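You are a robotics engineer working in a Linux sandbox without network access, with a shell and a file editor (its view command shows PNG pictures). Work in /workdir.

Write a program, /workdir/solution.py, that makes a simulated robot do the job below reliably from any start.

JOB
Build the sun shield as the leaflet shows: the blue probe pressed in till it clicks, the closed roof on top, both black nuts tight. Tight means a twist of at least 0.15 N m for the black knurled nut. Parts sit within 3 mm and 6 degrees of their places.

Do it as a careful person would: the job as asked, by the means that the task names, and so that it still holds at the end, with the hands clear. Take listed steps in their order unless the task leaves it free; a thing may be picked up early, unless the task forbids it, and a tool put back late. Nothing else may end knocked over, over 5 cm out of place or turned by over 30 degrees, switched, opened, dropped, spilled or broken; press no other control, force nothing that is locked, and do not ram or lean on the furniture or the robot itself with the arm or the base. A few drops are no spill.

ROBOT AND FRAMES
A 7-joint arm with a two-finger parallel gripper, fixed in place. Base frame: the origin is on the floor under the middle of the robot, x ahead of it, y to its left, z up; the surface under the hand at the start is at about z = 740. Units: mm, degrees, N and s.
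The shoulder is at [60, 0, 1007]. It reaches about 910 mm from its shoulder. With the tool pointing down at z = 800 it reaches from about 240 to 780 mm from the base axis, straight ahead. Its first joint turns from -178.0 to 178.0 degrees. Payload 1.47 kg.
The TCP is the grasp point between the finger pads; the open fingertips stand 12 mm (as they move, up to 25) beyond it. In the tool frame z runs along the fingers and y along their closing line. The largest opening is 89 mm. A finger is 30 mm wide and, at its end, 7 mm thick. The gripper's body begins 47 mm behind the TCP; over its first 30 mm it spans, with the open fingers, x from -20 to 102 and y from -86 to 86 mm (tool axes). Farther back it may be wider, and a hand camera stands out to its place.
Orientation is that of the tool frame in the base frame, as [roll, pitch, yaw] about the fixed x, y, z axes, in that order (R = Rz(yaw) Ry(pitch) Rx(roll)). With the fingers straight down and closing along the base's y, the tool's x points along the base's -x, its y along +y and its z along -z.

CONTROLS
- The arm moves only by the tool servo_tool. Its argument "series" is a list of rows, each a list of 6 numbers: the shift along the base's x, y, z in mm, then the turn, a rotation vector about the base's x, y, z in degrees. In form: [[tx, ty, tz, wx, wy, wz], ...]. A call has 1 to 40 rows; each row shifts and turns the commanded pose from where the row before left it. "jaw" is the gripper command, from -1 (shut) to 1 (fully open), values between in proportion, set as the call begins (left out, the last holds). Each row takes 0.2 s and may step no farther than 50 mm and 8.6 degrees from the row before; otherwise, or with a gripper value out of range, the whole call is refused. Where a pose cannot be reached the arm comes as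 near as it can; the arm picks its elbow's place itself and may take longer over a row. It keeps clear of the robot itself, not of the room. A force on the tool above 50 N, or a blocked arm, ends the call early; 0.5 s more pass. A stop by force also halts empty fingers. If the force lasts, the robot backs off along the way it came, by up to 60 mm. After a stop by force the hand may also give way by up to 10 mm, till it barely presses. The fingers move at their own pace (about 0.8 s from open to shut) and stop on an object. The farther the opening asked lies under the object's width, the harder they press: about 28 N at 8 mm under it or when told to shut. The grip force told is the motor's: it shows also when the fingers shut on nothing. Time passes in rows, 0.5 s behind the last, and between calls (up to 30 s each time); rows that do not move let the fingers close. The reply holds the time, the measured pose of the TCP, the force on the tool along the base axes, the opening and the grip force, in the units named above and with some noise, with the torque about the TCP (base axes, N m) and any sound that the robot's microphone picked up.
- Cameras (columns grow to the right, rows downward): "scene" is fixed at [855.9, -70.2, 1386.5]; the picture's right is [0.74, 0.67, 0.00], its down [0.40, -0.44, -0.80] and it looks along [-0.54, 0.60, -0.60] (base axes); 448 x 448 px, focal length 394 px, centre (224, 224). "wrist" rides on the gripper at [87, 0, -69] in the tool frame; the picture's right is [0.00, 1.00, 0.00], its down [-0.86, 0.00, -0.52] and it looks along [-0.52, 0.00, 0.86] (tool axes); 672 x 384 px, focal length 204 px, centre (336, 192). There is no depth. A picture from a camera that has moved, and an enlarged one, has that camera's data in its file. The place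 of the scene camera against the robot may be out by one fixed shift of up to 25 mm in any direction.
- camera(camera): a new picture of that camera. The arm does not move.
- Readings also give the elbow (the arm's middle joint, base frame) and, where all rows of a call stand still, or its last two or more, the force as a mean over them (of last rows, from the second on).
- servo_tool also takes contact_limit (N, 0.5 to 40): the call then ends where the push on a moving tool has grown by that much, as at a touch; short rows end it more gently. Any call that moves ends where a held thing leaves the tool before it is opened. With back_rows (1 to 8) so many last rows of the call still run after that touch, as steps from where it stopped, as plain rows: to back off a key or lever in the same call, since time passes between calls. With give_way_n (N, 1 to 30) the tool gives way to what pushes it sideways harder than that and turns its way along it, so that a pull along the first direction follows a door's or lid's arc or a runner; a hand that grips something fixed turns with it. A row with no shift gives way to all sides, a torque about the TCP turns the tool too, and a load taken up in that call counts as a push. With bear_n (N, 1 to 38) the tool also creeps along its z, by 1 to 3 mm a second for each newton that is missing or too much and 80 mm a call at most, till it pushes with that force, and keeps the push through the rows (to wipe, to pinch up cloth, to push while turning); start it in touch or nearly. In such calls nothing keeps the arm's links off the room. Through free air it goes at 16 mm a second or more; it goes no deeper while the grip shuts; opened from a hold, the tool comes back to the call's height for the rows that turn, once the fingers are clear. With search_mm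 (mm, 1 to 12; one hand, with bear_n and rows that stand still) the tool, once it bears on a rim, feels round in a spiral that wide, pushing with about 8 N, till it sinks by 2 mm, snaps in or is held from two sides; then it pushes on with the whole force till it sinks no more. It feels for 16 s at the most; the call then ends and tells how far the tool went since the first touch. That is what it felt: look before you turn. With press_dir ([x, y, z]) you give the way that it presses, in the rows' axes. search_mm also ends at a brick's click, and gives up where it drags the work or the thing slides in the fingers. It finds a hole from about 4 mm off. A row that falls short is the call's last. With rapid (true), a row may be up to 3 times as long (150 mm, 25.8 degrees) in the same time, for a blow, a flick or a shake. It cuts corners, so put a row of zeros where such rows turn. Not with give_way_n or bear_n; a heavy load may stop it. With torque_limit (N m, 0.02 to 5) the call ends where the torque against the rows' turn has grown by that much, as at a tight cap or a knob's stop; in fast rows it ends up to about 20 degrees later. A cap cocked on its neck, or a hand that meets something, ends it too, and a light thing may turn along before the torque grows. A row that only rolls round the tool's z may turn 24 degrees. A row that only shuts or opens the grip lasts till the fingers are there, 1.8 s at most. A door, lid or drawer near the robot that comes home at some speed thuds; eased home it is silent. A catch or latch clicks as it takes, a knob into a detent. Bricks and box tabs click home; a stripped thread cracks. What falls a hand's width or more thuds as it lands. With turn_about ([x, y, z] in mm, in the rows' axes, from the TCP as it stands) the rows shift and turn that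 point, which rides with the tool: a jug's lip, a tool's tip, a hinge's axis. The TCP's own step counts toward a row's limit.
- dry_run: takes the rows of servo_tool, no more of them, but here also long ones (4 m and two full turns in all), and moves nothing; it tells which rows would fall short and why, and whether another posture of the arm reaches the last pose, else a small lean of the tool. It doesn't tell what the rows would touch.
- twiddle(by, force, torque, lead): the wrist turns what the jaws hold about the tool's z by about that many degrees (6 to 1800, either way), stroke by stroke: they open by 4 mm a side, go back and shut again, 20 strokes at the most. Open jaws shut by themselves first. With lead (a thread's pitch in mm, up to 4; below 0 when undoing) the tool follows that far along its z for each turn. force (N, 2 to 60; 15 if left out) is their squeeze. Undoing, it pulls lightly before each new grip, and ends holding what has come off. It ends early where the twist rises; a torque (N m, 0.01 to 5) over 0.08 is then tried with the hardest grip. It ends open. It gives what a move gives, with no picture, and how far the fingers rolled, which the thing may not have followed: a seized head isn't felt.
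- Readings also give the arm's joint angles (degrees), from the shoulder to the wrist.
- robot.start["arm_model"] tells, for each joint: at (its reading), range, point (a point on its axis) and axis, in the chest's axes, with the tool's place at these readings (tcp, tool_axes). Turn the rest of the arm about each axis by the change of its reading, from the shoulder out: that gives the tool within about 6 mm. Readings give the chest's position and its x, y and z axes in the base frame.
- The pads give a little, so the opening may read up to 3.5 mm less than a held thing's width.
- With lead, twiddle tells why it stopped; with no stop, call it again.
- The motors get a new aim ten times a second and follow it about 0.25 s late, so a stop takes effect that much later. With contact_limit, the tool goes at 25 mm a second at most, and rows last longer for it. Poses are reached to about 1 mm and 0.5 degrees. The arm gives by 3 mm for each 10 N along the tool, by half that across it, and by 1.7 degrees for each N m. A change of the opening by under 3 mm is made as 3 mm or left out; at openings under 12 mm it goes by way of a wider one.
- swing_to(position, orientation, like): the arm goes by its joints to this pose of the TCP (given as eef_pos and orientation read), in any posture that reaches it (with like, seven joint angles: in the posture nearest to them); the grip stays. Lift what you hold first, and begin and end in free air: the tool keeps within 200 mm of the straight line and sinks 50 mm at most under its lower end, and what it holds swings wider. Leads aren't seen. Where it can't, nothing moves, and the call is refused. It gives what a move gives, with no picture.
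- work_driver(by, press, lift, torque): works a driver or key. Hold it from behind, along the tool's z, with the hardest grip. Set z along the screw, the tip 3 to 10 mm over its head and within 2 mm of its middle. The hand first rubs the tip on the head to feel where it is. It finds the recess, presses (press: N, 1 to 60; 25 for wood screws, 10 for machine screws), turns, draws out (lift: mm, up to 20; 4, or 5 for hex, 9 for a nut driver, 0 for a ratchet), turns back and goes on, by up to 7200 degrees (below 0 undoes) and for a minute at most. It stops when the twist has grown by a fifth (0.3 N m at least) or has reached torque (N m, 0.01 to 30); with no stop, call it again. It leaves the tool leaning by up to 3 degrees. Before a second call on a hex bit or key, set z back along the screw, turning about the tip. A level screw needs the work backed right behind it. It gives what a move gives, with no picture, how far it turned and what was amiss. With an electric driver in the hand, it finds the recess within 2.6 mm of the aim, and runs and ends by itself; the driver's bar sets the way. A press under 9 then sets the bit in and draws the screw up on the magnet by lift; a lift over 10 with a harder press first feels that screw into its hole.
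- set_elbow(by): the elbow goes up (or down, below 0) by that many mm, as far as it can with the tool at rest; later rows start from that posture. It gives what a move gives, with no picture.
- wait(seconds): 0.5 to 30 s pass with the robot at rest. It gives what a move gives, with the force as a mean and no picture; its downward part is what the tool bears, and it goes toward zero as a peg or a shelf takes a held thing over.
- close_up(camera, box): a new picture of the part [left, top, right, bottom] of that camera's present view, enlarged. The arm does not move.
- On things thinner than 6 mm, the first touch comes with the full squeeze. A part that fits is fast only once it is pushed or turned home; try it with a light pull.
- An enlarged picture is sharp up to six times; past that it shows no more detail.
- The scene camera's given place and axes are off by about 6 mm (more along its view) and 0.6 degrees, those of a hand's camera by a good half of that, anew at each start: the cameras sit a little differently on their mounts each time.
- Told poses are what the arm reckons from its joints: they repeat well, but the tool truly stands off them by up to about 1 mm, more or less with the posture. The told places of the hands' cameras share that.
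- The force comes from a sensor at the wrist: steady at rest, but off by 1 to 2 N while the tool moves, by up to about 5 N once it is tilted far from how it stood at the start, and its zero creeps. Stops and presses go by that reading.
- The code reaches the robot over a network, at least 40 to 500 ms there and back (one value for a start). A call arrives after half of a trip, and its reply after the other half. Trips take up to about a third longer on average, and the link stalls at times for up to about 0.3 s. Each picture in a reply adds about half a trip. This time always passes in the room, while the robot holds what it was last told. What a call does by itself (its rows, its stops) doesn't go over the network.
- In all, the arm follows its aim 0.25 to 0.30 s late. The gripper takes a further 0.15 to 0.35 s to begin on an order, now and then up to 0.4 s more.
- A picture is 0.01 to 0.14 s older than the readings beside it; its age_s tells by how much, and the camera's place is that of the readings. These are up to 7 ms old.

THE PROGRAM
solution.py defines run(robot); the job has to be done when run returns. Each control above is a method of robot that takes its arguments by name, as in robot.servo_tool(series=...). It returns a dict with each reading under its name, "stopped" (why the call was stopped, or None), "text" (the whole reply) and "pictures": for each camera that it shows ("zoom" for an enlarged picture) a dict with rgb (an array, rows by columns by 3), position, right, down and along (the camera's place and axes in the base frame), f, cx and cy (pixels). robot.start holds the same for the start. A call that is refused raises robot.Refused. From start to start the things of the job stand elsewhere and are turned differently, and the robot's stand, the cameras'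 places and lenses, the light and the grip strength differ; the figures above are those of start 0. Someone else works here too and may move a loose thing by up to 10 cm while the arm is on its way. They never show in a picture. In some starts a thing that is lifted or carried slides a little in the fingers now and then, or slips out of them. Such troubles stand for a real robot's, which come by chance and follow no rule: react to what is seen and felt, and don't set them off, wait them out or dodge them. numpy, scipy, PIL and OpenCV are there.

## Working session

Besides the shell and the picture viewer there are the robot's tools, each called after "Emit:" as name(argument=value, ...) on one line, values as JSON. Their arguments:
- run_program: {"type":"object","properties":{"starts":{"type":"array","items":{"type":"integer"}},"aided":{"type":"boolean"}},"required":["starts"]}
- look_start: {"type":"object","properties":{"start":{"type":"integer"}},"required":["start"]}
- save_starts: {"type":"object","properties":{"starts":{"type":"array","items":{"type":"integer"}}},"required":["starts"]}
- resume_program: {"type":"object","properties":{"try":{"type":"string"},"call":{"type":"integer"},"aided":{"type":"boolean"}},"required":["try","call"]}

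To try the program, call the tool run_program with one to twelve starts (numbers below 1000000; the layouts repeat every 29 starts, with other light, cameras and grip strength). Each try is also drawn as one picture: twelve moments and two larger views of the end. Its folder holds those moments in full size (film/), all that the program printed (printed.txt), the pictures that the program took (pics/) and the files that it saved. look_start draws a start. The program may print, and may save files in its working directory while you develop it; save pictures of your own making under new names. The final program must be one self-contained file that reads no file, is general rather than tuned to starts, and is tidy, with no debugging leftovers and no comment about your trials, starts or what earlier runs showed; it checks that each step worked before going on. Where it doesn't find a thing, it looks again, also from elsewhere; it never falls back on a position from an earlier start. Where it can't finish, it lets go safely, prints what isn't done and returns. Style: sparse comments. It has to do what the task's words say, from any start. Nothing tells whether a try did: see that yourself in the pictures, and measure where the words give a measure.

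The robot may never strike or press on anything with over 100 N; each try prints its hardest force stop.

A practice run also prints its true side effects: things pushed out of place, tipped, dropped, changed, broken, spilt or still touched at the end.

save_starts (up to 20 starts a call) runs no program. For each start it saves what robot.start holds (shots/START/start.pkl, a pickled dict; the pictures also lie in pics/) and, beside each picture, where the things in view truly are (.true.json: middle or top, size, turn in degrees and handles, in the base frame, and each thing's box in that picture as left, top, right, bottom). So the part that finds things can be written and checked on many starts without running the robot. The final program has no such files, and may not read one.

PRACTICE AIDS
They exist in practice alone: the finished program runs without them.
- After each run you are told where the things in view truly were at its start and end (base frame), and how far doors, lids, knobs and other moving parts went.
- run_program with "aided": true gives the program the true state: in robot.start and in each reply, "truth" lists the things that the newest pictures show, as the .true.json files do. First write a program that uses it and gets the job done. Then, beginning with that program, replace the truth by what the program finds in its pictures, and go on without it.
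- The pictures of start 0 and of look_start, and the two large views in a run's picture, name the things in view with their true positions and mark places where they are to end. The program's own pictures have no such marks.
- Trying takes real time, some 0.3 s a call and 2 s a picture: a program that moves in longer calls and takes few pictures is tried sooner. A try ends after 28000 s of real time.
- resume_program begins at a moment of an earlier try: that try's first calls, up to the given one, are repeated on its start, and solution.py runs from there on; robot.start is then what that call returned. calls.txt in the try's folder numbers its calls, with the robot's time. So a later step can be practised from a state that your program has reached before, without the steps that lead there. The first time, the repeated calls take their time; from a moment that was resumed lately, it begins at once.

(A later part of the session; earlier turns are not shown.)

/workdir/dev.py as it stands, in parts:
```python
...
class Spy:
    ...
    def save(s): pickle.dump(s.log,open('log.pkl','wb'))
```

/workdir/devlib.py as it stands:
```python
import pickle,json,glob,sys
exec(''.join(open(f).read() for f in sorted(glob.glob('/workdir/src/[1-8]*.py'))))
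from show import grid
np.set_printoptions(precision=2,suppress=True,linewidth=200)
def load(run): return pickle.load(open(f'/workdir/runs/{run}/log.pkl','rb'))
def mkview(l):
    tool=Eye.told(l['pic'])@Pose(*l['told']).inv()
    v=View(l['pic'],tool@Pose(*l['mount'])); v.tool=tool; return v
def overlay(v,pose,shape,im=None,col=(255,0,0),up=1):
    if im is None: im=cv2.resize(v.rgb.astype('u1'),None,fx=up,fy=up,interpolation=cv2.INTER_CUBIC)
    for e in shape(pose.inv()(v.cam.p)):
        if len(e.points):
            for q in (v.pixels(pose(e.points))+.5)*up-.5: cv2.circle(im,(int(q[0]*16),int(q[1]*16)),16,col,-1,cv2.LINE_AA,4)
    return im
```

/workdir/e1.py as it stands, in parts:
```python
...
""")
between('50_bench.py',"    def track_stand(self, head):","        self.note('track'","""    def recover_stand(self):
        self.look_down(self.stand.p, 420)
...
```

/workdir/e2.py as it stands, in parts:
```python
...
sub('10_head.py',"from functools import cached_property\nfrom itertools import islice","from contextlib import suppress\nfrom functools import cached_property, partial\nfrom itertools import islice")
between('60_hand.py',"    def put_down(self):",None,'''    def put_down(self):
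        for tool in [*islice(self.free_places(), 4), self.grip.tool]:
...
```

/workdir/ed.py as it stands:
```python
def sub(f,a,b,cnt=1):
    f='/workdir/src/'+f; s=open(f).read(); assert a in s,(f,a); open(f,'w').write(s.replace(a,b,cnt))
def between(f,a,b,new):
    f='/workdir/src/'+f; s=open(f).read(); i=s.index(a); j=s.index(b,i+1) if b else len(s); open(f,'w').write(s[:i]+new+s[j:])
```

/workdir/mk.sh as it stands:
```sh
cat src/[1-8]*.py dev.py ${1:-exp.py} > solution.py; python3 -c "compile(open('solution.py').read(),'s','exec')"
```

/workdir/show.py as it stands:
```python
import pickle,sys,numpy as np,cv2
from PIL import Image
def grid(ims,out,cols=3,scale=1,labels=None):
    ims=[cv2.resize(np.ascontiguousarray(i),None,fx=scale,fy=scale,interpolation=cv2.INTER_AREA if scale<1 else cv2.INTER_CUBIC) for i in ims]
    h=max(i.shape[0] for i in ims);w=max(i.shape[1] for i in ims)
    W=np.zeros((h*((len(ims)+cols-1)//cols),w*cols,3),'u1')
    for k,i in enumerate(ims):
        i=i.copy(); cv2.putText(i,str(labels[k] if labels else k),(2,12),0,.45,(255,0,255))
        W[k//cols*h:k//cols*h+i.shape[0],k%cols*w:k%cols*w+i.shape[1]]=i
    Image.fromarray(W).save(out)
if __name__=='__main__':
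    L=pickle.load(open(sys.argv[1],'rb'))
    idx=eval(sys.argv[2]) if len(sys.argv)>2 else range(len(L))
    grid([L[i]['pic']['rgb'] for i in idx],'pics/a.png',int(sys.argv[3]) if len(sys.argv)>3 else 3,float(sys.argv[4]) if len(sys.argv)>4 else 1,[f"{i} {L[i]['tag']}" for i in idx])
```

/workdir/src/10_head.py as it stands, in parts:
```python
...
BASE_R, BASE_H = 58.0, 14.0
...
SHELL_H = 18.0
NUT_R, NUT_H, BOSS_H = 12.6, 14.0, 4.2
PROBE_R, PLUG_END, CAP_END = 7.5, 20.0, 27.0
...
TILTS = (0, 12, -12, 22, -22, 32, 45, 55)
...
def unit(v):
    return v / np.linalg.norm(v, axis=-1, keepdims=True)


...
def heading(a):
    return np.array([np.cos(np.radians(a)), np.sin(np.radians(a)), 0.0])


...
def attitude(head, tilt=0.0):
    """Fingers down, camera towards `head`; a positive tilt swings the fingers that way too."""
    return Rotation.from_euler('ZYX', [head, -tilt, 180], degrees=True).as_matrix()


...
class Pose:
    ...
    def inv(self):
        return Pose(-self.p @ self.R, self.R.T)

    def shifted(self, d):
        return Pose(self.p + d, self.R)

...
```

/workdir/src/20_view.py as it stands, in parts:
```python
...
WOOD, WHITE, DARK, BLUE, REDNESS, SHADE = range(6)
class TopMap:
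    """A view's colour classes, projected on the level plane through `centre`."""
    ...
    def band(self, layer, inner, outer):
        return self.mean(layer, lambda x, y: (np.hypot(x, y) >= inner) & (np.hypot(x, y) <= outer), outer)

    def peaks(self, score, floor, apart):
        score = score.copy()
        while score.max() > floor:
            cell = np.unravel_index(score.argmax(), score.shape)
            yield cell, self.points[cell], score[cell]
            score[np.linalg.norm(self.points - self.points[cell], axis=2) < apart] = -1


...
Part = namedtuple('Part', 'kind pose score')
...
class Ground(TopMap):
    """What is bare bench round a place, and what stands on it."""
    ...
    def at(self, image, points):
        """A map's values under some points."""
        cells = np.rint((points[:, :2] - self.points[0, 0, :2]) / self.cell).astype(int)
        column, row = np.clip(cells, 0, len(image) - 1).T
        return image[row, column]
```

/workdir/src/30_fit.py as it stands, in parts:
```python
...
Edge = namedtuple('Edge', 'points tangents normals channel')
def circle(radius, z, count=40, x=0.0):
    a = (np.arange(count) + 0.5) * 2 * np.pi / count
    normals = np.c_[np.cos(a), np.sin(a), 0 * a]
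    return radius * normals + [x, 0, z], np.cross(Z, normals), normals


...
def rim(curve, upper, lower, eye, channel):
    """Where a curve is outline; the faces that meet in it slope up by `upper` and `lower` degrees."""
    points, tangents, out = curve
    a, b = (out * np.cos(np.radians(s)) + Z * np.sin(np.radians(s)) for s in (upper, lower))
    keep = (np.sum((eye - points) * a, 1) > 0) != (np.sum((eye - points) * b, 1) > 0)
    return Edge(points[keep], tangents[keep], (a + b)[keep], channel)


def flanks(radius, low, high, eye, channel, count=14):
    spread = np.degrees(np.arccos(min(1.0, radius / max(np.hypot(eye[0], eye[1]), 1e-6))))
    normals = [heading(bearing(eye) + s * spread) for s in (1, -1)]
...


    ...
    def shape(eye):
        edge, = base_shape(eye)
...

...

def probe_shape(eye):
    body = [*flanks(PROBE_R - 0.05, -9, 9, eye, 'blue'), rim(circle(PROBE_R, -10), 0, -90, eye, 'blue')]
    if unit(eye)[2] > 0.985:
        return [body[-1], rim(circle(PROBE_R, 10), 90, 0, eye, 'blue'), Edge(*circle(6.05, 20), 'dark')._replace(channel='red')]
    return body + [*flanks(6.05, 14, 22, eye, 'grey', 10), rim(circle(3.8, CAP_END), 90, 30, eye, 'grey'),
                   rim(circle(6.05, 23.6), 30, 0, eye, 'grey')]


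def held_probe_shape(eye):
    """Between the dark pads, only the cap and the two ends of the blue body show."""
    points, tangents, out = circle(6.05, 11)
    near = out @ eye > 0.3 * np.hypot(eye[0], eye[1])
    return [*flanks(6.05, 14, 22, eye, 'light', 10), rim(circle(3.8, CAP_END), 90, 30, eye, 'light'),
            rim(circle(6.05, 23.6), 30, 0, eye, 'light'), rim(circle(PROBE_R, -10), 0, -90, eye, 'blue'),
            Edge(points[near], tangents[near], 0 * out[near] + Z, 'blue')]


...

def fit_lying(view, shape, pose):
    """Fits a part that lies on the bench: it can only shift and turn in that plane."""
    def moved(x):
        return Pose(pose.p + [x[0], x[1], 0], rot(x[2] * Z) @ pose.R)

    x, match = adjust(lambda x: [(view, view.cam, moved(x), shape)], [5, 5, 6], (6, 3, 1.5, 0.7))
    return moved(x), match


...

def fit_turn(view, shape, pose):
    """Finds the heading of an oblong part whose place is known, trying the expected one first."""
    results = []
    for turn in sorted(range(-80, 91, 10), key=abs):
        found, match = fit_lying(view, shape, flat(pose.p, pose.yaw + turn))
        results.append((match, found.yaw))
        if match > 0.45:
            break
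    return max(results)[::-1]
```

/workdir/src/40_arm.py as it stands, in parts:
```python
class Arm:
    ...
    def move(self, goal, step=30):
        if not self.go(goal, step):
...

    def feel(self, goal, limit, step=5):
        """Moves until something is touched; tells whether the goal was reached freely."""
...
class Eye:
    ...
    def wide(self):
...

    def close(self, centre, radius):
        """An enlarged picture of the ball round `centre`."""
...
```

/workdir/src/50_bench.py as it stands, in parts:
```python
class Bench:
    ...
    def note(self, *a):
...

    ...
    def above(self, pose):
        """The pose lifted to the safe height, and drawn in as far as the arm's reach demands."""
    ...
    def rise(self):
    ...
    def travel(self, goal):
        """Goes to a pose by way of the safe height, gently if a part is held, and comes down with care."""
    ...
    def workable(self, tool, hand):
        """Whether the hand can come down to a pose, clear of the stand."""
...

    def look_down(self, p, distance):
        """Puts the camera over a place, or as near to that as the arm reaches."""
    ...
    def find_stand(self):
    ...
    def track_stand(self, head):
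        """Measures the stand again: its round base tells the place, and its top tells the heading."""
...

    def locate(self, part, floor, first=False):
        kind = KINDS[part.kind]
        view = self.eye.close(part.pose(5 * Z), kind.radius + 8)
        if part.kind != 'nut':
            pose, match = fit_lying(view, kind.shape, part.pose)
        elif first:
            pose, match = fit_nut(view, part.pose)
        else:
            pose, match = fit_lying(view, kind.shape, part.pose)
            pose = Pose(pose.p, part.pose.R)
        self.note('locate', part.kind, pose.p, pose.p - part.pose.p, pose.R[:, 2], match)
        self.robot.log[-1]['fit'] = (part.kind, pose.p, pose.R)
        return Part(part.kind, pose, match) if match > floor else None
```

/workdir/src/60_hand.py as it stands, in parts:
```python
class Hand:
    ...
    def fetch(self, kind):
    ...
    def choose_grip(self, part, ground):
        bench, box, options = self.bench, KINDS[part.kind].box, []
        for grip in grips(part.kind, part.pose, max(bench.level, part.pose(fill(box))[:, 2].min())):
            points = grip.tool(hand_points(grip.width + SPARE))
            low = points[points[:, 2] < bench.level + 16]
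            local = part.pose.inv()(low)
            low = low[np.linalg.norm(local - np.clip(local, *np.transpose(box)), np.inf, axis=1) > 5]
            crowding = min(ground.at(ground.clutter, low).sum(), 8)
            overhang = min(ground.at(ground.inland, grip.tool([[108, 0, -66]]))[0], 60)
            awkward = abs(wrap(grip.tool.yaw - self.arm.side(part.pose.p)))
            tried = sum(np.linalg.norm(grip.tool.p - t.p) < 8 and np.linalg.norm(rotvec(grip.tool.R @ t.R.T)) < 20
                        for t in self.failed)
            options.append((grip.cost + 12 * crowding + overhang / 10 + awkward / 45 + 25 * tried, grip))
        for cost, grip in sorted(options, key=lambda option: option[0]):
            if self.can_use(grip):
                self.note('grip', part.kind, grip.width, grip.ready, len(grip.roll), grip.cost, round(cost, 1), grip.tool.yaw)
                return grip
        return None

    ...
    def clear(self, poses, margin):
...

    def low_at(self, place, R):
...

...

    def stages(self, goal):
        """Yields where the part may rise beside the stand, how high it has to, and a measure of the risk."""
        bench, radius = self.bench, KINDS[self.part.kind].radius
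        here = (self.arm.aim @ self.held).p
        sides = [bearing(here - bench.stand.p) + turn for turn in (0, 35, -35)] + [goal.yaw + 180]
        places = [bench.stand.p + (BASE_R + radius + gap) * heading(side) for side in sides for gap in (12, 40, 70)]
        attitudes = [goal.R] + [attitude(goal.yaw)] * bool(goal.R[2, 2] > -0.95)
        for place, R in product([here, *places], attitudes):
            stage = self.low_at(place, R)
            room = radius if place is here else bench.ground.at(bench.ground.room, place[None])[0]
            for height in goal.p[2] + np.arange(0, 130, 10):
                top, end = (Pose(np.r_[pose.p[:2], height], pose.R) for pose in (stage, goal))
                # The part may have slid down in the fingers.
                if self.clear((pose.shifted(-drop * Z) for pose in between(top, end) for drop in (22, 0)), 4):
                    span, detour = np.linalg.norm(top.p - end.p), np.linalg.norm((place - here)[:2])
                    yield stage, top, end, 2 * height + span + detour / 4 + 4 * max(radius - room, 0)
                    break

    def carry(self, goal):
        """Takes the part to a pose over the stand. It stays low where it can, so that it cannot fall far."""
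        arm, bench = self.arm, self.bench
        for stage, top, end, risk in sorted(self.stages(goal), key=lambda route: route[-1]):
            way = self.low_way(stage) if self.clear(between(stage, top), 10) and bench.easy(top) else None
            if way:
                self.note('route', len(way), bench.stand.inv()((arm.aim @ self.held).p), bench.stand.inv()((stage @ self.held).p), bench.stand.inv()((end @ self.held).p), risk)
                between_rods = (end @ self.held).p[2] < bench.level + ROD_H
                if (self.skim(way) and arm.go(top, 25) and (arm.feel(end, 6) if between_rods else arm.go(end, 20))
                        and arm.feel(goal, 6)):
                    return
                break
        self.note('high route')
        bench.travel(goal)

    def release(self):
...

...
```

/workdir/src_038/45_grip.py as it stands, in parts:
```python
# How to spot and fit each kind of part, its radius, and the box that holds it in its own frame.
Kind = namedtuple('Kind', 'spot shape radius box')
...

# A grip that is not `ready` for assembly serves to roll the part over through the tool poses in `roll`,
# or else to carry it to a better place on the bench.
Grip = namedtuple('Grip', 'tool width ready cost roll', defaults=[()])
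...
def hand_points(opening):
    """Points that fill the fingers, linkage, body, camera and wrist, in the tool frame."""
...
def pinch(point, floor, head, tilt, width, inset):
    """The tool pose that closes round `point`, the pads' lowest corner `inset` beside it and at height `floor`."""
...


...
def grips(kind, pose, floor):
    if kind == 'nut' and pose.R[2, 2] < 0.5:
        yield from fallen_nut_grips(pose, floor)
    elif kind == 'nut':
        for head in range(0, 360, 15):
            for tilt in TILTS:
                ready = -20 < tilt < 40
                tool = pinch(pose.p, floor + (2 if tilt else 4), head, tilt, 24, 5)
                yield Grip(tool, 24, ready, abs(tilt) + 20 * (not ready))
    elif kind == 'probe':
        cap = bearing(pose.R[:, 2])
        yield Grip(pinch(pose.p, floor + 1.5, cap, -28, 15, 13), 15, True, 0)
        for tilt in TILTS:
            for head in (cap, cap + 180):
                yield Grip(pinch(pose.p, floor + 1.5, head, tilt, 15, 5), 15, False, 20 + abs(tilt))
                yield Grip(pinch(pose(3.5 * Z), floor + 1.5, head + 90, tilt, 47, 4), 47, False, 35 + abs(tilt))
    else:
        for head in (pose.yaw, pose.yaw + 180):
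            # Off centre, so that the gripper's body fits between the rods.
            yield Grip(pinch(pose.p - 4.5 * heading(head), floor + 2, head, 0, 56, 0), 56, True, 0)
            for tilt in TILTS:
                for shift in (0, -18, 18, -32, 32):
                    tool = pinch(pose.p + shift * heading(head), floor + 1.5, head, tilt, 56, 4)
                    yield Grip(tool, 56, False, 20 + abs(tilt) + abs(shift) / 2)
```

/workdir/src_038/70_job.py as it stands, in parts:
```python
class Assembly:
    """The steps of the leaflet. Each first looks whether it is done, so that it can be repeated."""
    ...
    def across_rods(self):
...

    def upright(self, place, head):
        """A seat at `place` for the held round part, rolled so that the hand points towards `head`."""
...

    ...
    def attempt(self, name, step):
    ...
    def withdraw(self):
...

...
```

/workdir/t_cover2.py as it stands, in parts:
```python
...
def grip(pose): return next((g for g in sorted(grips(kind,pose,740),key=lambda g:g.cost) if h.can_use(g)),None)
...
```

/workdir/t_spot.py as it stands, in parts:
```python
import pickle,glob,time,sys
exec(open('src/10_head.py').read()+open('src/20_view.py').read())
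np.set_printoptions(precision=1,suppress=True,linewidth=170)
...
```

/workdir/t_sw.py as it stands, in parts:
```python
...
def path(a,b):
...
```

```bash
cd /workdir && python3 - <<'E'
from ed import *
between('30_fit.py','def probe_shape(eye):','def held_probe_shape','''def probe_shape(eye):
    foot = rim(circle(PROBE_R, -10), 0, -90, eye, 'blue')
    if unit(eye)[2] > 0.95:
        return [foot, rim(circle(PROBE_R, 10), 90, 0, eye, 'blue'), Edge(*circle(3.8, CAP_END), 'light')]
    return [foot, *flanks(PROBE_R - 0.05, -9, 9, eye, 'blue'), *flanks(6.05, 14, 22, eye, 'grey', 10),
            rim(circle(3.8, CAP_END), 90, 30, eye, 'grey'), rim(circle(6.05, 23.6), 30, 0, eye, 'grey')]


''')
sub('30_fit.py','''def fit_turn(''','''def fit_probe(view, guess):
    """Fits a probe that lies on its side, or that has landed on its plug and shows a blue ring from above."""
    results = [fit_lying(view, probe_shape, guess)]
    top = TopMap(view, guess.p + (PLUG_END + 10 - PROBE_R) * Z, 30, 0.5)
    for _, p, _ in top.peaks(top.band(BLUE, 6, 8) - top.band(BLUE, 0, 5), 0.25, 60):
        results.append(fit_lying(view, probe_shape, Pose(p - 10 * Z)))
    return max(results, key=lambda result: result[1])


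def fit_turn(''')
E
cat > t_stand.py <<'E'
from devlib import *
import os,collections
for r in ('234','235','236','240','241','242','243'):
    L=load('039_start'+r)
    for i,l in enumerate(L):
        t=[t for t in (l['truth'] or []) if 'air probe' in t['name']]
        if not t: continue
        v=mkview(l); c=np.array(t[0]['centre'])
        if 'locate' in l['tag'] and 'fit' in l and v.cam.p[2]>1000:
            g=Pose(*l['fit'][1:])
            top = TopMap(v, g.p + (PLUG_END + 10 - PROBE_R) * Z, 30, 0.5)
            p,m=fit_probe(v,g)
            print(r,i,t[0]['tilt'],'ring %.2f'%(top.band(BLUE, 6, 8) - top.band(BLUE, 0, 5)).max(),p.p-c,p.R[2,2].round(),round(m,2))
C=collections.defaultdict(list)
for run in glob.glob('runs/038_*')+glob.glob('runs/034_*'):
    L=load(os.path.basename(run))
    for i,l in enumerate(L):
        if 'candidates' in l['tag'] and l['truth']:
            st=[t for t in l['truth'] if 'shield stand' in t['name']]
            if not st: continue
            st=np.r_[st[0]['centre'][:2],740]; v=mkview(l)
            top = TopMap(v, st + PROBE_R * Z, 420, 1.0)
            score = top.band(BLUE, 0, 8) - 2 * top.band(BLUE, 17, 26)
            score[top.band(WOOD, 14, 30) < 0.3] = 0
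            g=None
            for _,p,s in top.peaks(score,0.12,30):
                g=g or Ground(v,st,420)
                if np.linalg.norm((p-st)[:2])<50 or np.hypot(p[0]-60,p[1])>880 or g.at(g.inland,p[None])[0]>40: continue
                t=min(l['truth'],key=lambda t:np.linalg.norm(np.array(t['centre'][:2])-p[:2])); d=np.linalg.norm(np.array(t['centre'][:2])-p[:2])
                C[t['name']+(' far' if d>15 else '')].append(round(float(s),2))
for k,v in C.items(): print(k,len(v),sorted(v)[:8],sorted(v)[-8:])
E
python3 t_stand.py
```

```text
234 16 90 ring 0.26 [ 0.88 -3.26  1.89] 0.0 1.0
234 24 90 ring 0.26 [1.27 2.69 0.89] 0.0 1.0
234 30 90 ring 0.26 [-0.52  3.86  1.89] 0.0 1.0
234 35 90 ring 0.25 [-2.71 -2.16  0.89] 0.0 1.0
234 43 90 ring 0.25 [ 2.02 -2.89  0.89] 0.0 1.0
234 49 90 ring 0.26 [ 3.45 -0.01  1.89] 0.0 1.0
234 57 90 ring 0.26 [3.33 0.41 0.89] 0.0 1.0
235 16 90 ring 0.25 [-2.42 -2.62  0.49] 0.0 1.0
235 24 90 ring 0.25 [-1.3  -2.42 -0.51] 0.0 1.0
235 30 90 ring 0.25 [-1.1  -2.82  0.49] 0.0 1.0
235 38 90 ring 0.26 [ 3.77  0.9  -0.51] 0.0 1.0
235 44 90 ring 0.26 [ 1.24 -3.16 -0.51] 0.0 1.0
235 52 90 ring 0.25 [ 2.8  -2.95 -0.51] 0.0 1.0
235 60 90 ring 0.26 [ 1.56  3.27 -0.51] 0.0 0.99
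235 66 90 ring 0.26 [0.93 3.8  0.49] 0.0 1.0
236 16 90 ring 0.26 [2.46 3.24 0.95] 0.0 1.0
236 22 90 ring 0.26 [-0.22  3.39 -0.05] 0.0 1.0
236 35 0 ring 0.45 [ 0.98  0.98 -2.55] 1.0 0.86
240 16 90 ring 0.26 [-0.31  2.45  1.87] 0.0 1.0
240 29 0 ring 0.35 [ 1.09 -0.95 -1.63] 1.0 0.88
241 16 90 ring 0.27 [-4.43  0.41  1.61] 0.0 1.0
241 22 90 ring 0.25 [ 1.67 -2.16  0.61] 0.0 1.0
241 30 90 ring 0.25 [2.02 2.78 0.61] 0.0 1.0
241 36 90 ring 0.26 [2.9  0.2  0.61] 0.0 1.0
241 44 90 ring 0.26 [1.   1.57 0.61] 0.0 1.0
241 50 90 ring 0.26 [1.06 1.02 1.61] 0.0 1.0
241 63 0 ring 0.40 [-0.66  0.04 -1.89] 1.0 0.86
242 16 90 ring 0.25 [ 2.39 -2.02  1.48] 0.0 1.0
242 22 90 ring 0.25 [ 2.4  -1.78  0.48] 0.0 1.0
242 27 90 ring 0.25 [ 2.13 -1.39  0.48] 0.0 1.0
242 35 90 ring 0.25 [-3.06 -2.38  0.48] 0.0 1.0
242 41 90 ring 0.25 [ 1.96 -2.74  1.48] 0.0 1.0
242 51 0 ring 0.43 [-0.57 -0.09 -2.02] 1.0 0.88
243 16 90 ring 0.26 [ 2.84 -0.7   1.35] 0.0 1.0
243 22 90 ring 0.25 [ 2.69 -1.04  0.35] 0.0 1.0
243 28 90 ring 0.25 [-2.86  2.32  1.35] 0.0 0.99
243 36 90 ring 0.26 [-2.02 -2.55  0.35] 0.0 0.89
243 42 90 ring 0.26 [-2.89 -0.34  0.35] 0.0 1.0
243 50 90 ring 0.26 [2.56 3.43 0.35] 0.0 1.0
243 53 90 ring 0.25 [3.07 2.57 1.35] 0.0 0.94
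243 56 90 ring 0.26 [2.94 2.39 1.35] 0.0 0.92
243 59 90 ring 0.26 [2.81 3.26 1.35] 0.0 0.85
243 62 90 ring 0.26 [3.45 0.09 1.35] 0.0 1.0
243 68 90 ring 0.26 [4.15 0.28 1.35] 0.0 1.0
243 77 0 ring 0.51 [  0.86   0.51 -19.15] 1.0 0.46
243 80 0 ring 0.50 [  0.08   0.6  -19.15] 1.0 0.45
blue air probe 42 [0.76, 0.77, 0.8, 0.81, 0.82, 0.82, 0.83, 0.84] [0.92, 0.92, 0.92, 0.92, 0.92, 0.93, 0.94, 0.96]
white louvre ring far 53 [0.12, 0.13, 0.13, 0.13, 0.13, 0.14, 0.14, 0.14] [0.23, 0.23, 0.24, 0.24, 0.26, 0.26, 0.28, 0.28]
white shield roof far 6 [0.13, 0.14, 0.17, 0.19, 0.24, 0.24] [0.13, 0.14, 0.17, 0.19, 0.24, 0.24]
black knurled nut far 34 [0.13, 0.13, 0.13, 0.13, 0.14, 0.14, 0.15, 0.15] [0.23, 0.23, 0.24, 0.24, 0.25, 0.25, 0.25, 0.26]
```

```bash
cd /workdir && cat > t_stand2.py <<'E'
from devlib import *
import os,collections
def sc(v,c,r):
    top = TopMap(v, np.r_[c[:2],740+35], r, 1.0)
    return top, top.band(WOOD,12,19)-top.band(WOOD,0,5)-top.band(DARK,0,4)
for r in ('234','235','236','240','241','242','243'):
    L=load('039_start'+r); o=[]
    for i,l in enumerate(L):
        t=[t for t in (l['truth'] or []) if 'air probe' in t['name'] and t.get('tilt')==0]
        if t and ('candidates' in l['tag'] or 'search' in l['tag']):
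            v=mkview(l); c=np.array(t[0]['centre']); top,s=sc(v,c,40); m=s.shape[0]//2; s=s[m-12:m+13,m-12:m+13]
            o.append((round(np.degrees(np.arccos(unit(v.cam.p-c)[2]))),round(float(s.max()),2)))
    print(r,o)
C=collections.defaultdict(list)
for run in glob.glob('runs/038_*')+glob.glob('runs/034_*'):
    L=load(os.path.basename(run))
    for i,l in enumerate(L):
        if 'candidates' in l['tag'] and l['truth']:
            st=[t for t in l['truth'] if 'shield stand' in t['name']]
            if not st: continue
            st=np.r_[st[0]['centre'][:2],740]; v=mkview(l)
            top,score=sc(v,st,420)
            g=None
            for _,p,s in top.peaks(score,0.4,30):
                g=g or Ground(v,st,420)
                if np.linalg.norm((p-st)[:2])<50 or np.hypot(p[0]-60,p[1])>880 or g.at(g.inland,p[None])[0]>40: continue
                t=min(l['truth'],key=lambda t:np.linalg.norm(np.array(t['centre'][:2])-p[:2])); d=np.linalg.norm(np.array(t['centre'][:2])-p[:2])
                C[t['name']+(' far' if d>30 else '')].append(round(float(s),2))
for k,v in C.items(): print(k,len(v),sorted(v)[:8],sorted(v)[-8:])
E
python3 t_stand2.py
```

```text
234 []
235 []
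236 [(14, 0.94), (27, -0.33), (20, 0.93), (30, 0.78), (14, 0.95), (39, 0.78), (1, 1.0)]
240 [(14, 0.96), (30, 0.78), (30, 0.79), (24, 0.81), (2, 1.0), (44, 0.78), (2, 1.0)]
241 [(14, 0.94), (29, 0.78), (25, 0.83), (28, 0.77), (8, 0.99), (41, 0.74), (1, 1.0)]
242 [(10, 0.95), (19, 0.83), (36, 0.74), (1, 0.9), (10, 0.75), (20, 0.88), (51, 0.44)]
243 [(7, 0.5), (25, 0.74), (2, 0.4), (30, 0.55), (2, 0.43), (21, 0.54), (9, 0.2), (46, 0.34)]
blue air probe 42 [0.74, 0.75, 0.77, 0.78, 0.78, 0.78, 0.79, 0.79] [0.83, 0.83, 0.84, 0.84, 0.84, 0.84, 0.84, 0.84]
white louvre ring 587 [0.4, 0.41, 0.41, 0.41, 0.42, 0.42, 0.44, 0.45] [0.6, 0.6, 0.6, 0.6, 0.6, 0.6, 0.6, 0.61]
white shield roof far 625 [0.43, 0.45, 0.46, 0.46, 0.46, 0.46, 0.46, 0.48] [0.57, 0.57, 0.57, 0.57, 0.57, 0.57, 0.57, 0.63]
white shield roof 48 [0.5, 0.5, 0.53, 0.54, 0.54, 0.54, 0.54, 0.54] [0.55, 0.55, 0.55, 0.55, 0.55, 0.55, 0.55, 0.56]
white louvre ring far 1850 [0.4, 0.4, 0.4, 0.4, 0.4, 0.4, 0.4, 0.4] [0.64, 0.65, 0.65, 0.65, 0.65, 0.66, 0.66, 0.68]
black knurled nut far 259 [0.4, 0.4, 0.4, 0.4, 0.4, 0.41, 0.41, 0.41] [0.61, 0.62, 0.63, 0.63, 0.64, 0.66, 0.67, 0.84]
blue air probe far 87 [0.4, 0.4, 0.41, 0.41, 0.42, 0.42, 0.43, 0.44] [0.55, 0.55, 0.56, 0.56, 0.56, 0.56, 0.56, 0.57]
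black knurled nut 13 [0.48, 0.48, 0.48, 0.49, 0.49, 0.49, 0.49, 0.49] [0.49, 0.49, 0.49, 0.49, 0.49, 0.5, 0.5, 0.5]
scrap tray far 7 [0.43, 0.53, 0.54, 0.54, 0.57, 0.59, 0.64] [0.43, 0.53, 0.54, 0.54, 0.57, 0.59, 0.64]
shield leaflet far 1 [0.53] [0.53]
shield stand far 13 [0.47, 0.47, 0.47, 0.49, 0.49, 0.49, 0.49, 0.49] [0.49, 0.49, 0.49, 0.5, 0.56, 0.56, 0.56, 0.56]
```

```bash
cd /workdir && python3 - <<'E'
from ed import *
sub('20_view.py','''    score = top.band(BLUE, 0, 8) - 2 * top.band(BLUE, 17, 26)
''','''    cap_only = top.band(WOOD, 12, 19) - top.band(WOOD, 0, 5) - top.band(DARK, 0, 4)
    score = np.maximum(top.band(BLUE, 0, 8) - 2 * top.band(BLUE, 17, 26), cap_only - 0.35)
''')
between('30_fit.py','def fit_probe(','def fit_turn(','''def fit_probe(view, guess):
    """Fits a probe that lies on its side, or that has landed on its plug and shows a blue ring from above."""
    results = [fit_lying(view, probe_shape, guess)]
    top = TopMap(view, guess.p + (PLUG_END + 10 - PROBE_R) * Z, 30, 0.5)
    for _, p, _ in top.peaks(top.band(BLUE, 6, 8) - top.band(BLUE, 0, 5), 0.28, 60):
        results += [fit_lying(view, probe_shape, Pose(p + (floor - 10) * Z), 0.01) for floor in (0, BASE_H)]
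    return max(results, key=lambda result: result[1])


''')
sub('30_fit.py','def fit_lying(view, shape, pose):','def fit_lying(view, shape, pose, turn=6):')
sub('30_fit.py','[5, 5, 6], (6, 3, 1.5, 0.7))','[5, 5, turn], (6, 3, 1.5, 0.7))')
between('50_bench.py','    def locate(self, part, floor, first=False):',None,'''    def locate(self, part, floor, first=False):
        """Measures a loose part from close by; the first look also tells which way up it is."""
        kind = KINDS[part.kind]
        view = self.eye.close(part.pose(5 * Z), kind.radius + 8)
        if first and kind.tumbled:
            pose, match = kind.tumbled(view, part.pose)
        else:
            round_from_above = kind.tumbled and abs(part.pose.R[2, 2]) > 0.9
            pose, match = fit_lying(view, kind.shape, part.pose, 0.01 if round_from_above else 6)
        self.note('locate', part.kind, pose.p, pose.p - part.pose.p, pose.R[:, 2], match)
        self.robot.log[-1]['fit'] = (part.kind, pose.p, pose.R)
        return Part(part.kind, pose, match) if match > floor else None


''')
between('45_grip.py','# How to spot and fit each kind','# A grip that is not','''# For each kind of part: how to spot it, its edges, how to fit it whichever way up, its radius and the box round it.
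Kind = namedtuple('Kind', 'spot shape tumbled radius box')
SHELL_BOX = [(-46, 46), (-28, 28), (0, SHELL_H)]
KINDS = {'ring': Kind(spot_shells, ring_shape, None, 54, SHELL_BOX),
         'roof': Kind(spot_shells, roof_shape, None, 54, SHELL_BOX),
         'nut': Kind(spot_nuts, nut_shape, fit_nut, 18, [(-NUT_R, NUT_R)] * 2 + [(0, NUT_H)]),
         'probe': Kind(spot_probes, probe_shape, fit_probe, 30, [(-PROBE_R, PROBE_R)] * 2 + [(-PLUG_END, CAP_END)])}

''')
sub('45_grip.py','''    elif kind == 'probe':
''','''    elif kind == 'probe' and pose.R[2, 2] > 0.9:
        for head, tilt in product(range(0, 360, 15), (62, *TILTS)):
            ready = tilt > 50
            yield Grip(pinch(pose.p, floor + 7, head, tilt, 15, 7), 15, ready, 62 - tilt if ready else 30 + abs(tilt))
    elif kind == 'probe':
''')
sub('60_hand.py','bench.level + 16]','bench.level + 20]')
sub('60_hand.py','''            options.append((grip.cost''','''            if tried < 2:
                options.append((grip.cost''')
between('60_hand.py','    def stages(self, goal):','    def carry(self, goal):','''    def stages(self, goal):
        """Yields where the part may rise beside the stand, how high it has to, and a measure of the risk."""
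        bench, ground, radius = self.bench, self.bench.ground, KINDS[self.part.kind].radius
        here = (self.arm.aim @ self.held).p
        places = [bench.stand.p + (BASE_R + radius + gap) * heading(goal.yaw + side)
                  for side in range(0, 360, 30) for gap in (12, 40, 70)]
        attitudes = [goal.R] + [attitude(goal.yaw)] * bool(goal.R[2, 2] > -0.95)
        for place, R in product([here, *places], attitudes):
            stage = self.low_at(place, R)
            room, shore = (ground.at(image, place[None])[0] for image in (ground.room, ground.shore))
            if place is not here and (shore < 40 or not self.clear([stage], 12)):
                continue
            risk = np.linalg.norm((place - here)[:2]) / 4 + 2 * max(90 - shore, 0) + 80 * (1 + R[2, 2])
            risk += 4 * max(radius - room, 0) * (place is not here)
            for height in goal.p[2] + np.arange(0, 130, 10):
                top, end = (Pose(np.r_[pose.p[:2], height], pose.R) for pose in (stage, goal))
                # The part may have slid down in the fingers.
                if self.clear((pose.shifted(-drop * Z) for pose in between(top, end)[::-1] for drop in (22, 0)), 4):
                    yield stage, top, end, risk + 2 * height + np.linalg.norm(top.p - end.p)
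                    break

''')
E
(python3 t_route.py probe 20 > /tmp/a.txt &  (python3 t_route.py nut 5; python3 t_route.py roof 5) > /tmp/b.txt;  wait); cat /tmp/a.txt /tmp/b.txt | sed 's/np.float64//g; s/array//g'
```

```text
(454, 494) [ 99. -41.] -31 0 (1, ([ 87., -50.,  44.]), (-1.0), 169) 1.8s
(454, 494) [211. -82.] 1 0 (1, ([ 87., -50.,  44.]), (-1.0), 169) 2.1s
(454, 494) [-138.  -42.] 10 0 (2, ([-50., -87.,  48.]), (-0.47), 109) 0.9s
(454, 494) [-132.  177.] -136 0 (2, ([-50., -87.,  48.]), (-0.47), 109) 1.6s
(454, 494) [112. -30.] -77 0 (1, ([ 50., -87.,  48.]), (-0.47), 109) 0.7s
(313, 423) [   3. -119.] -26 0 (1, ([ 50., -87.,  48.]), (-0.47), 109) 0.6s
(313, 423) [ 14. 226.] -98 0 (1, ([ -0., 100.,  44.]), (-1.0), 149) 0.6s
(313, 423) [171. 134.] -15 0 (1, ([ -0., 100.,  44.]), (-1.0), 149) 0.6s
(313, 423) [102.  72.] -40 0 (1, ([ -0., 100.,  44.]), (-1.0), 149) 0.6s
(313, 423) [-167. -130.] 84 0 (1, ([-87., -50.,  44.]), (-1.0), 169) 1.9s
(313, 423) [200.  63.] 96 0 (1, ([ 87., -50.,  44.]), (-1.0), 169) 2.1s
(313, 423) [ 61. -90.] 6 0 (2, ([ 87., -50.,  44.]), (-1.0), 169) 3.3s
(313, 423) [111. -24.] 24 0 (2, ([ 87., -50.,  44.]), (-1.0), 169) 2.2s
(489, 317) [-230.    8.] -161 0 (1, ([-50., -87.,  48.]), (-0.47), 109) 0.7s
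(489, 317) [180. -30.] 52 0 (2, ([ 50., -87.,  48.]), (-0.47), 109) 1.3s
(489, 317) [-205.  -53.] -61 0 (1, ([-50., -87.,  48.]), (-0.47), 109) 0.7s
(489, 317) [-106.    7.] 28 0 (2, ([-87., -50.,  44.]), (-1.0), 169) 2.4s
(489, 317) [-113.   -4.] 155 0 (2, ([-50., -87.,  48.]), (-0.47), 109) 0.9s
(489, 317) [135. 100.] -81 0 (1, ([ -0., 100.,  44.]), (-1.0), 149) 0.6s
(489, 317) [-115.   89.] -49 0 (1, ([ -0., 100.,  44.]), (-1.0), 149) 0.6s
(489, 317) [203. -84.] -120 0 (1, ([ 50., -87.,  48.]), (-0.47), 109) 0.7s
(489, 317) [218.  72.] -91 0 (2, ([ 50., -87.,  48.]), (-0.47), 109) 1.8s
(383, 423) [-76. 163.] -171 0 (1, ([ -0., 100.,  44.]), (-1.0), 149) 0.6s
(383, 423) [122. 132.] -82 0 (1, ([ -0., 100.,  44.]), (-1.0), 149) 0.6s
(383, 423) [-128.  -11.] 23 0 (2, ([-50., -87.,  48.]), (-0.47), 109) 0.9s
(383, 423) [-179. -125.] -31 0 (1, ([-50., -87.,  48.]), (-0.47), 109) 0.6s
(383, 423) [ 39. 108.] -47 0 (1, ([ -0., 100.,  44.]), (-1.0), 149) 0.7s
(383, 423) [-135. -130.] 59 0 (1, ([-87., -50.,  44.]), (-1.0), 169) 1.9s
(383, 423) [-111. -122.] -76 0 (1, ([-50., -87.,  48.]), (-0.47), 109) 0.6s
Counter({109: 13, 169: 8, 149: 8})
(454, 494) [-123.   96.] 60 12 (1, ([ -0., 116.,  28.]), (-0.98), 159) 0.2s
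(454, 494) [174.  42.] 30 0 (1, ([146.,   0.,  28.]), (-1.0), 159) 0.1s
(454, 494) [124. 129.] 45 12 (1, ([ -0., 116.,  28.]), (-0.98), 159) 0.2s
(454, 494) [-53. 159.] 60 22 (1, ([ -0., 146.,  28.]), (-0.93), 159) 0.4s
(313, 423) [-128.   65.] 75 0 (2, ([ 0., 88., 28.]), (-1.0), 159) 0.2s
(313, 423) [ 25. -86.] 60 32 None 11.4s
(313, 423) [-153.   -8.] 75 0 (1, ([-146.,    0.,   28.]), (-1.0), 159) 0.1s
(313, 423) [ -8. 123.] 60 0 (1, ([ 0., 88., 28.]), (-1.0), 159) 0.1s
(489, 317) [-130.   56.] 45 0 (1, ([-130.,   56.,   28.]), (-1.0), 159) 0.1s
(489, 317) [-193.   21.] 60 0 (1, ([-146.,    0.,   28.]), (-1.0), 159) 0.1s
(489, 317) [ -22. -113.] -15 0 (1, ([126., -73.,  28.]), (-1.0), 159) 4.7s
(489, 317) [-113.  151.] 45 0 (1, ([ 0., 88., 28.]), (-1.0), 159) 0.1s
(383, 423) [104.   1.] -30 12 (2, ([-44.,  76.,  28.]), (-0.98), 159) 0.4s
(383, 423) [-82. -42.] 30 32 (2, ([44., 76., 37.]), (-1.0), 159) 1.0s
(383, 423) [46. 92.] 45 0 (1, ([ 0., 88., 28.]), (-1.0), 159) 0.1s
(383, 423) [-23. -81.] 60 32 None 10.7s
(383, 423) [-72. 143.] 60 0 (1, ([ 0., 88., 28.]), (-1.0), 159) 0.1s
Counter({159: 15, None: 2})
(454, 494) [121. -50.] 149 0 (1, ([121., -50.,  28.]), (-1.0), 159) 0.2s
(454, 494) [233. -91.] 1 0 (2, ([107., -62.,  28.]), (-1.0), 159) 0.4s
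(313, 423) [151. -11.] 15 0 (2, ([107., -62.,  28.]), (-1.0), 159) 0.4s
(313, 423) [-160.  -50.] 10 0 (1, ([-124.,    0.,   28.]), (-1.0), 159) 0.2s
(313, 423) [-209.  -11.] -1 0 (1, ([-124.,    0.,   28.]), (-1.0), 159) 0.2s
(489, 317) [-218.  -19.] 49 0 (2, ([-107.,  -62.,   28.]), (-1.0), 159) 0.4s
(489, 317) [191.  17.] -24 0 (1, ([124.,   0.,  28.]), (-1.0), 159) 0.2s
(489, 317) [-201.   48.] 141 0 (1, ([-107.,   62.,   28.]), (-1.0), 159) 0.3s
(383, 423) [135. -37.] -77 0 (2, ([107., -62.,  28.]), (-1.0), 159) 0.4s
(383, 423) [160.   1.] 21 0 (1, ([107.,  62.,  28.]), (-1.0), 159) 0.2s
(383, 423) [-27. 171.] -18 0 (1, ([  0., 124.,  28.]), (-1.0), 159) 0.3s
Counter({159: 11})
```

```bash
cd /workdir && cat > exp_stand.py <<'E'
def run(robot):
    spy=Spy(robot); job=Assembly(spy); spy.job=job; b,h,arm=job.bench,job.hand,job.arm
    rng=np.random.default_rng(int(abs(robot.start['eef_pos'][0]*10)))
    def prepare(again):
        b.track_stand(job.across_rods()); h.fetch('probe')
        onbase=rng.random()<0.25
        for _ in range(300):
            l=np.array([rng.uniform(-8,8),-50,BASE_H]) if onbase else rng.uniform(72,150)*heading(rng.uniform(0,360))
            p=b.stand(l); head=job.across_rods()+(0 if onbase else rng.uniform(-90,90))
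            tool=job.upright(p+(PLUG_END+0.5)*Z,head)@h.held.inv()
            if onbase or (b.ground.at(b.ground.room,np.array([p,p-60*heading(head),p-120*heading(head)])).min()>12 and b.workable(tool,hand_points(24))): break
        b.travel(tool.shifted(30*Z)); arm.feel(tool.shifted(-3*Z),3,3)
        h.release(); arm.move(arm.aim.shifted(-25*heading(head)+25*Z),8); b.rise()
        b.look_down(b.stand.p,420); job.eye.wide()
        t=[t for t in spy.truth if 'air probe' in t['name']]
        print('stood',t and b.stand.inv()(t[0]['centre']).round(),t and t[0].get('tilt'))
    try:
        b.find_stand(); job.attempt('prepare',prepare); job.attempt('probe',job.insert_probe); print('DONE',arm.clicks)
    except GiveUp as e: print('giveup',e)
    finally: job.withdraw(); spy.save()
E
sh mk.sh exp_stand.py
```

```text
(no output)
```

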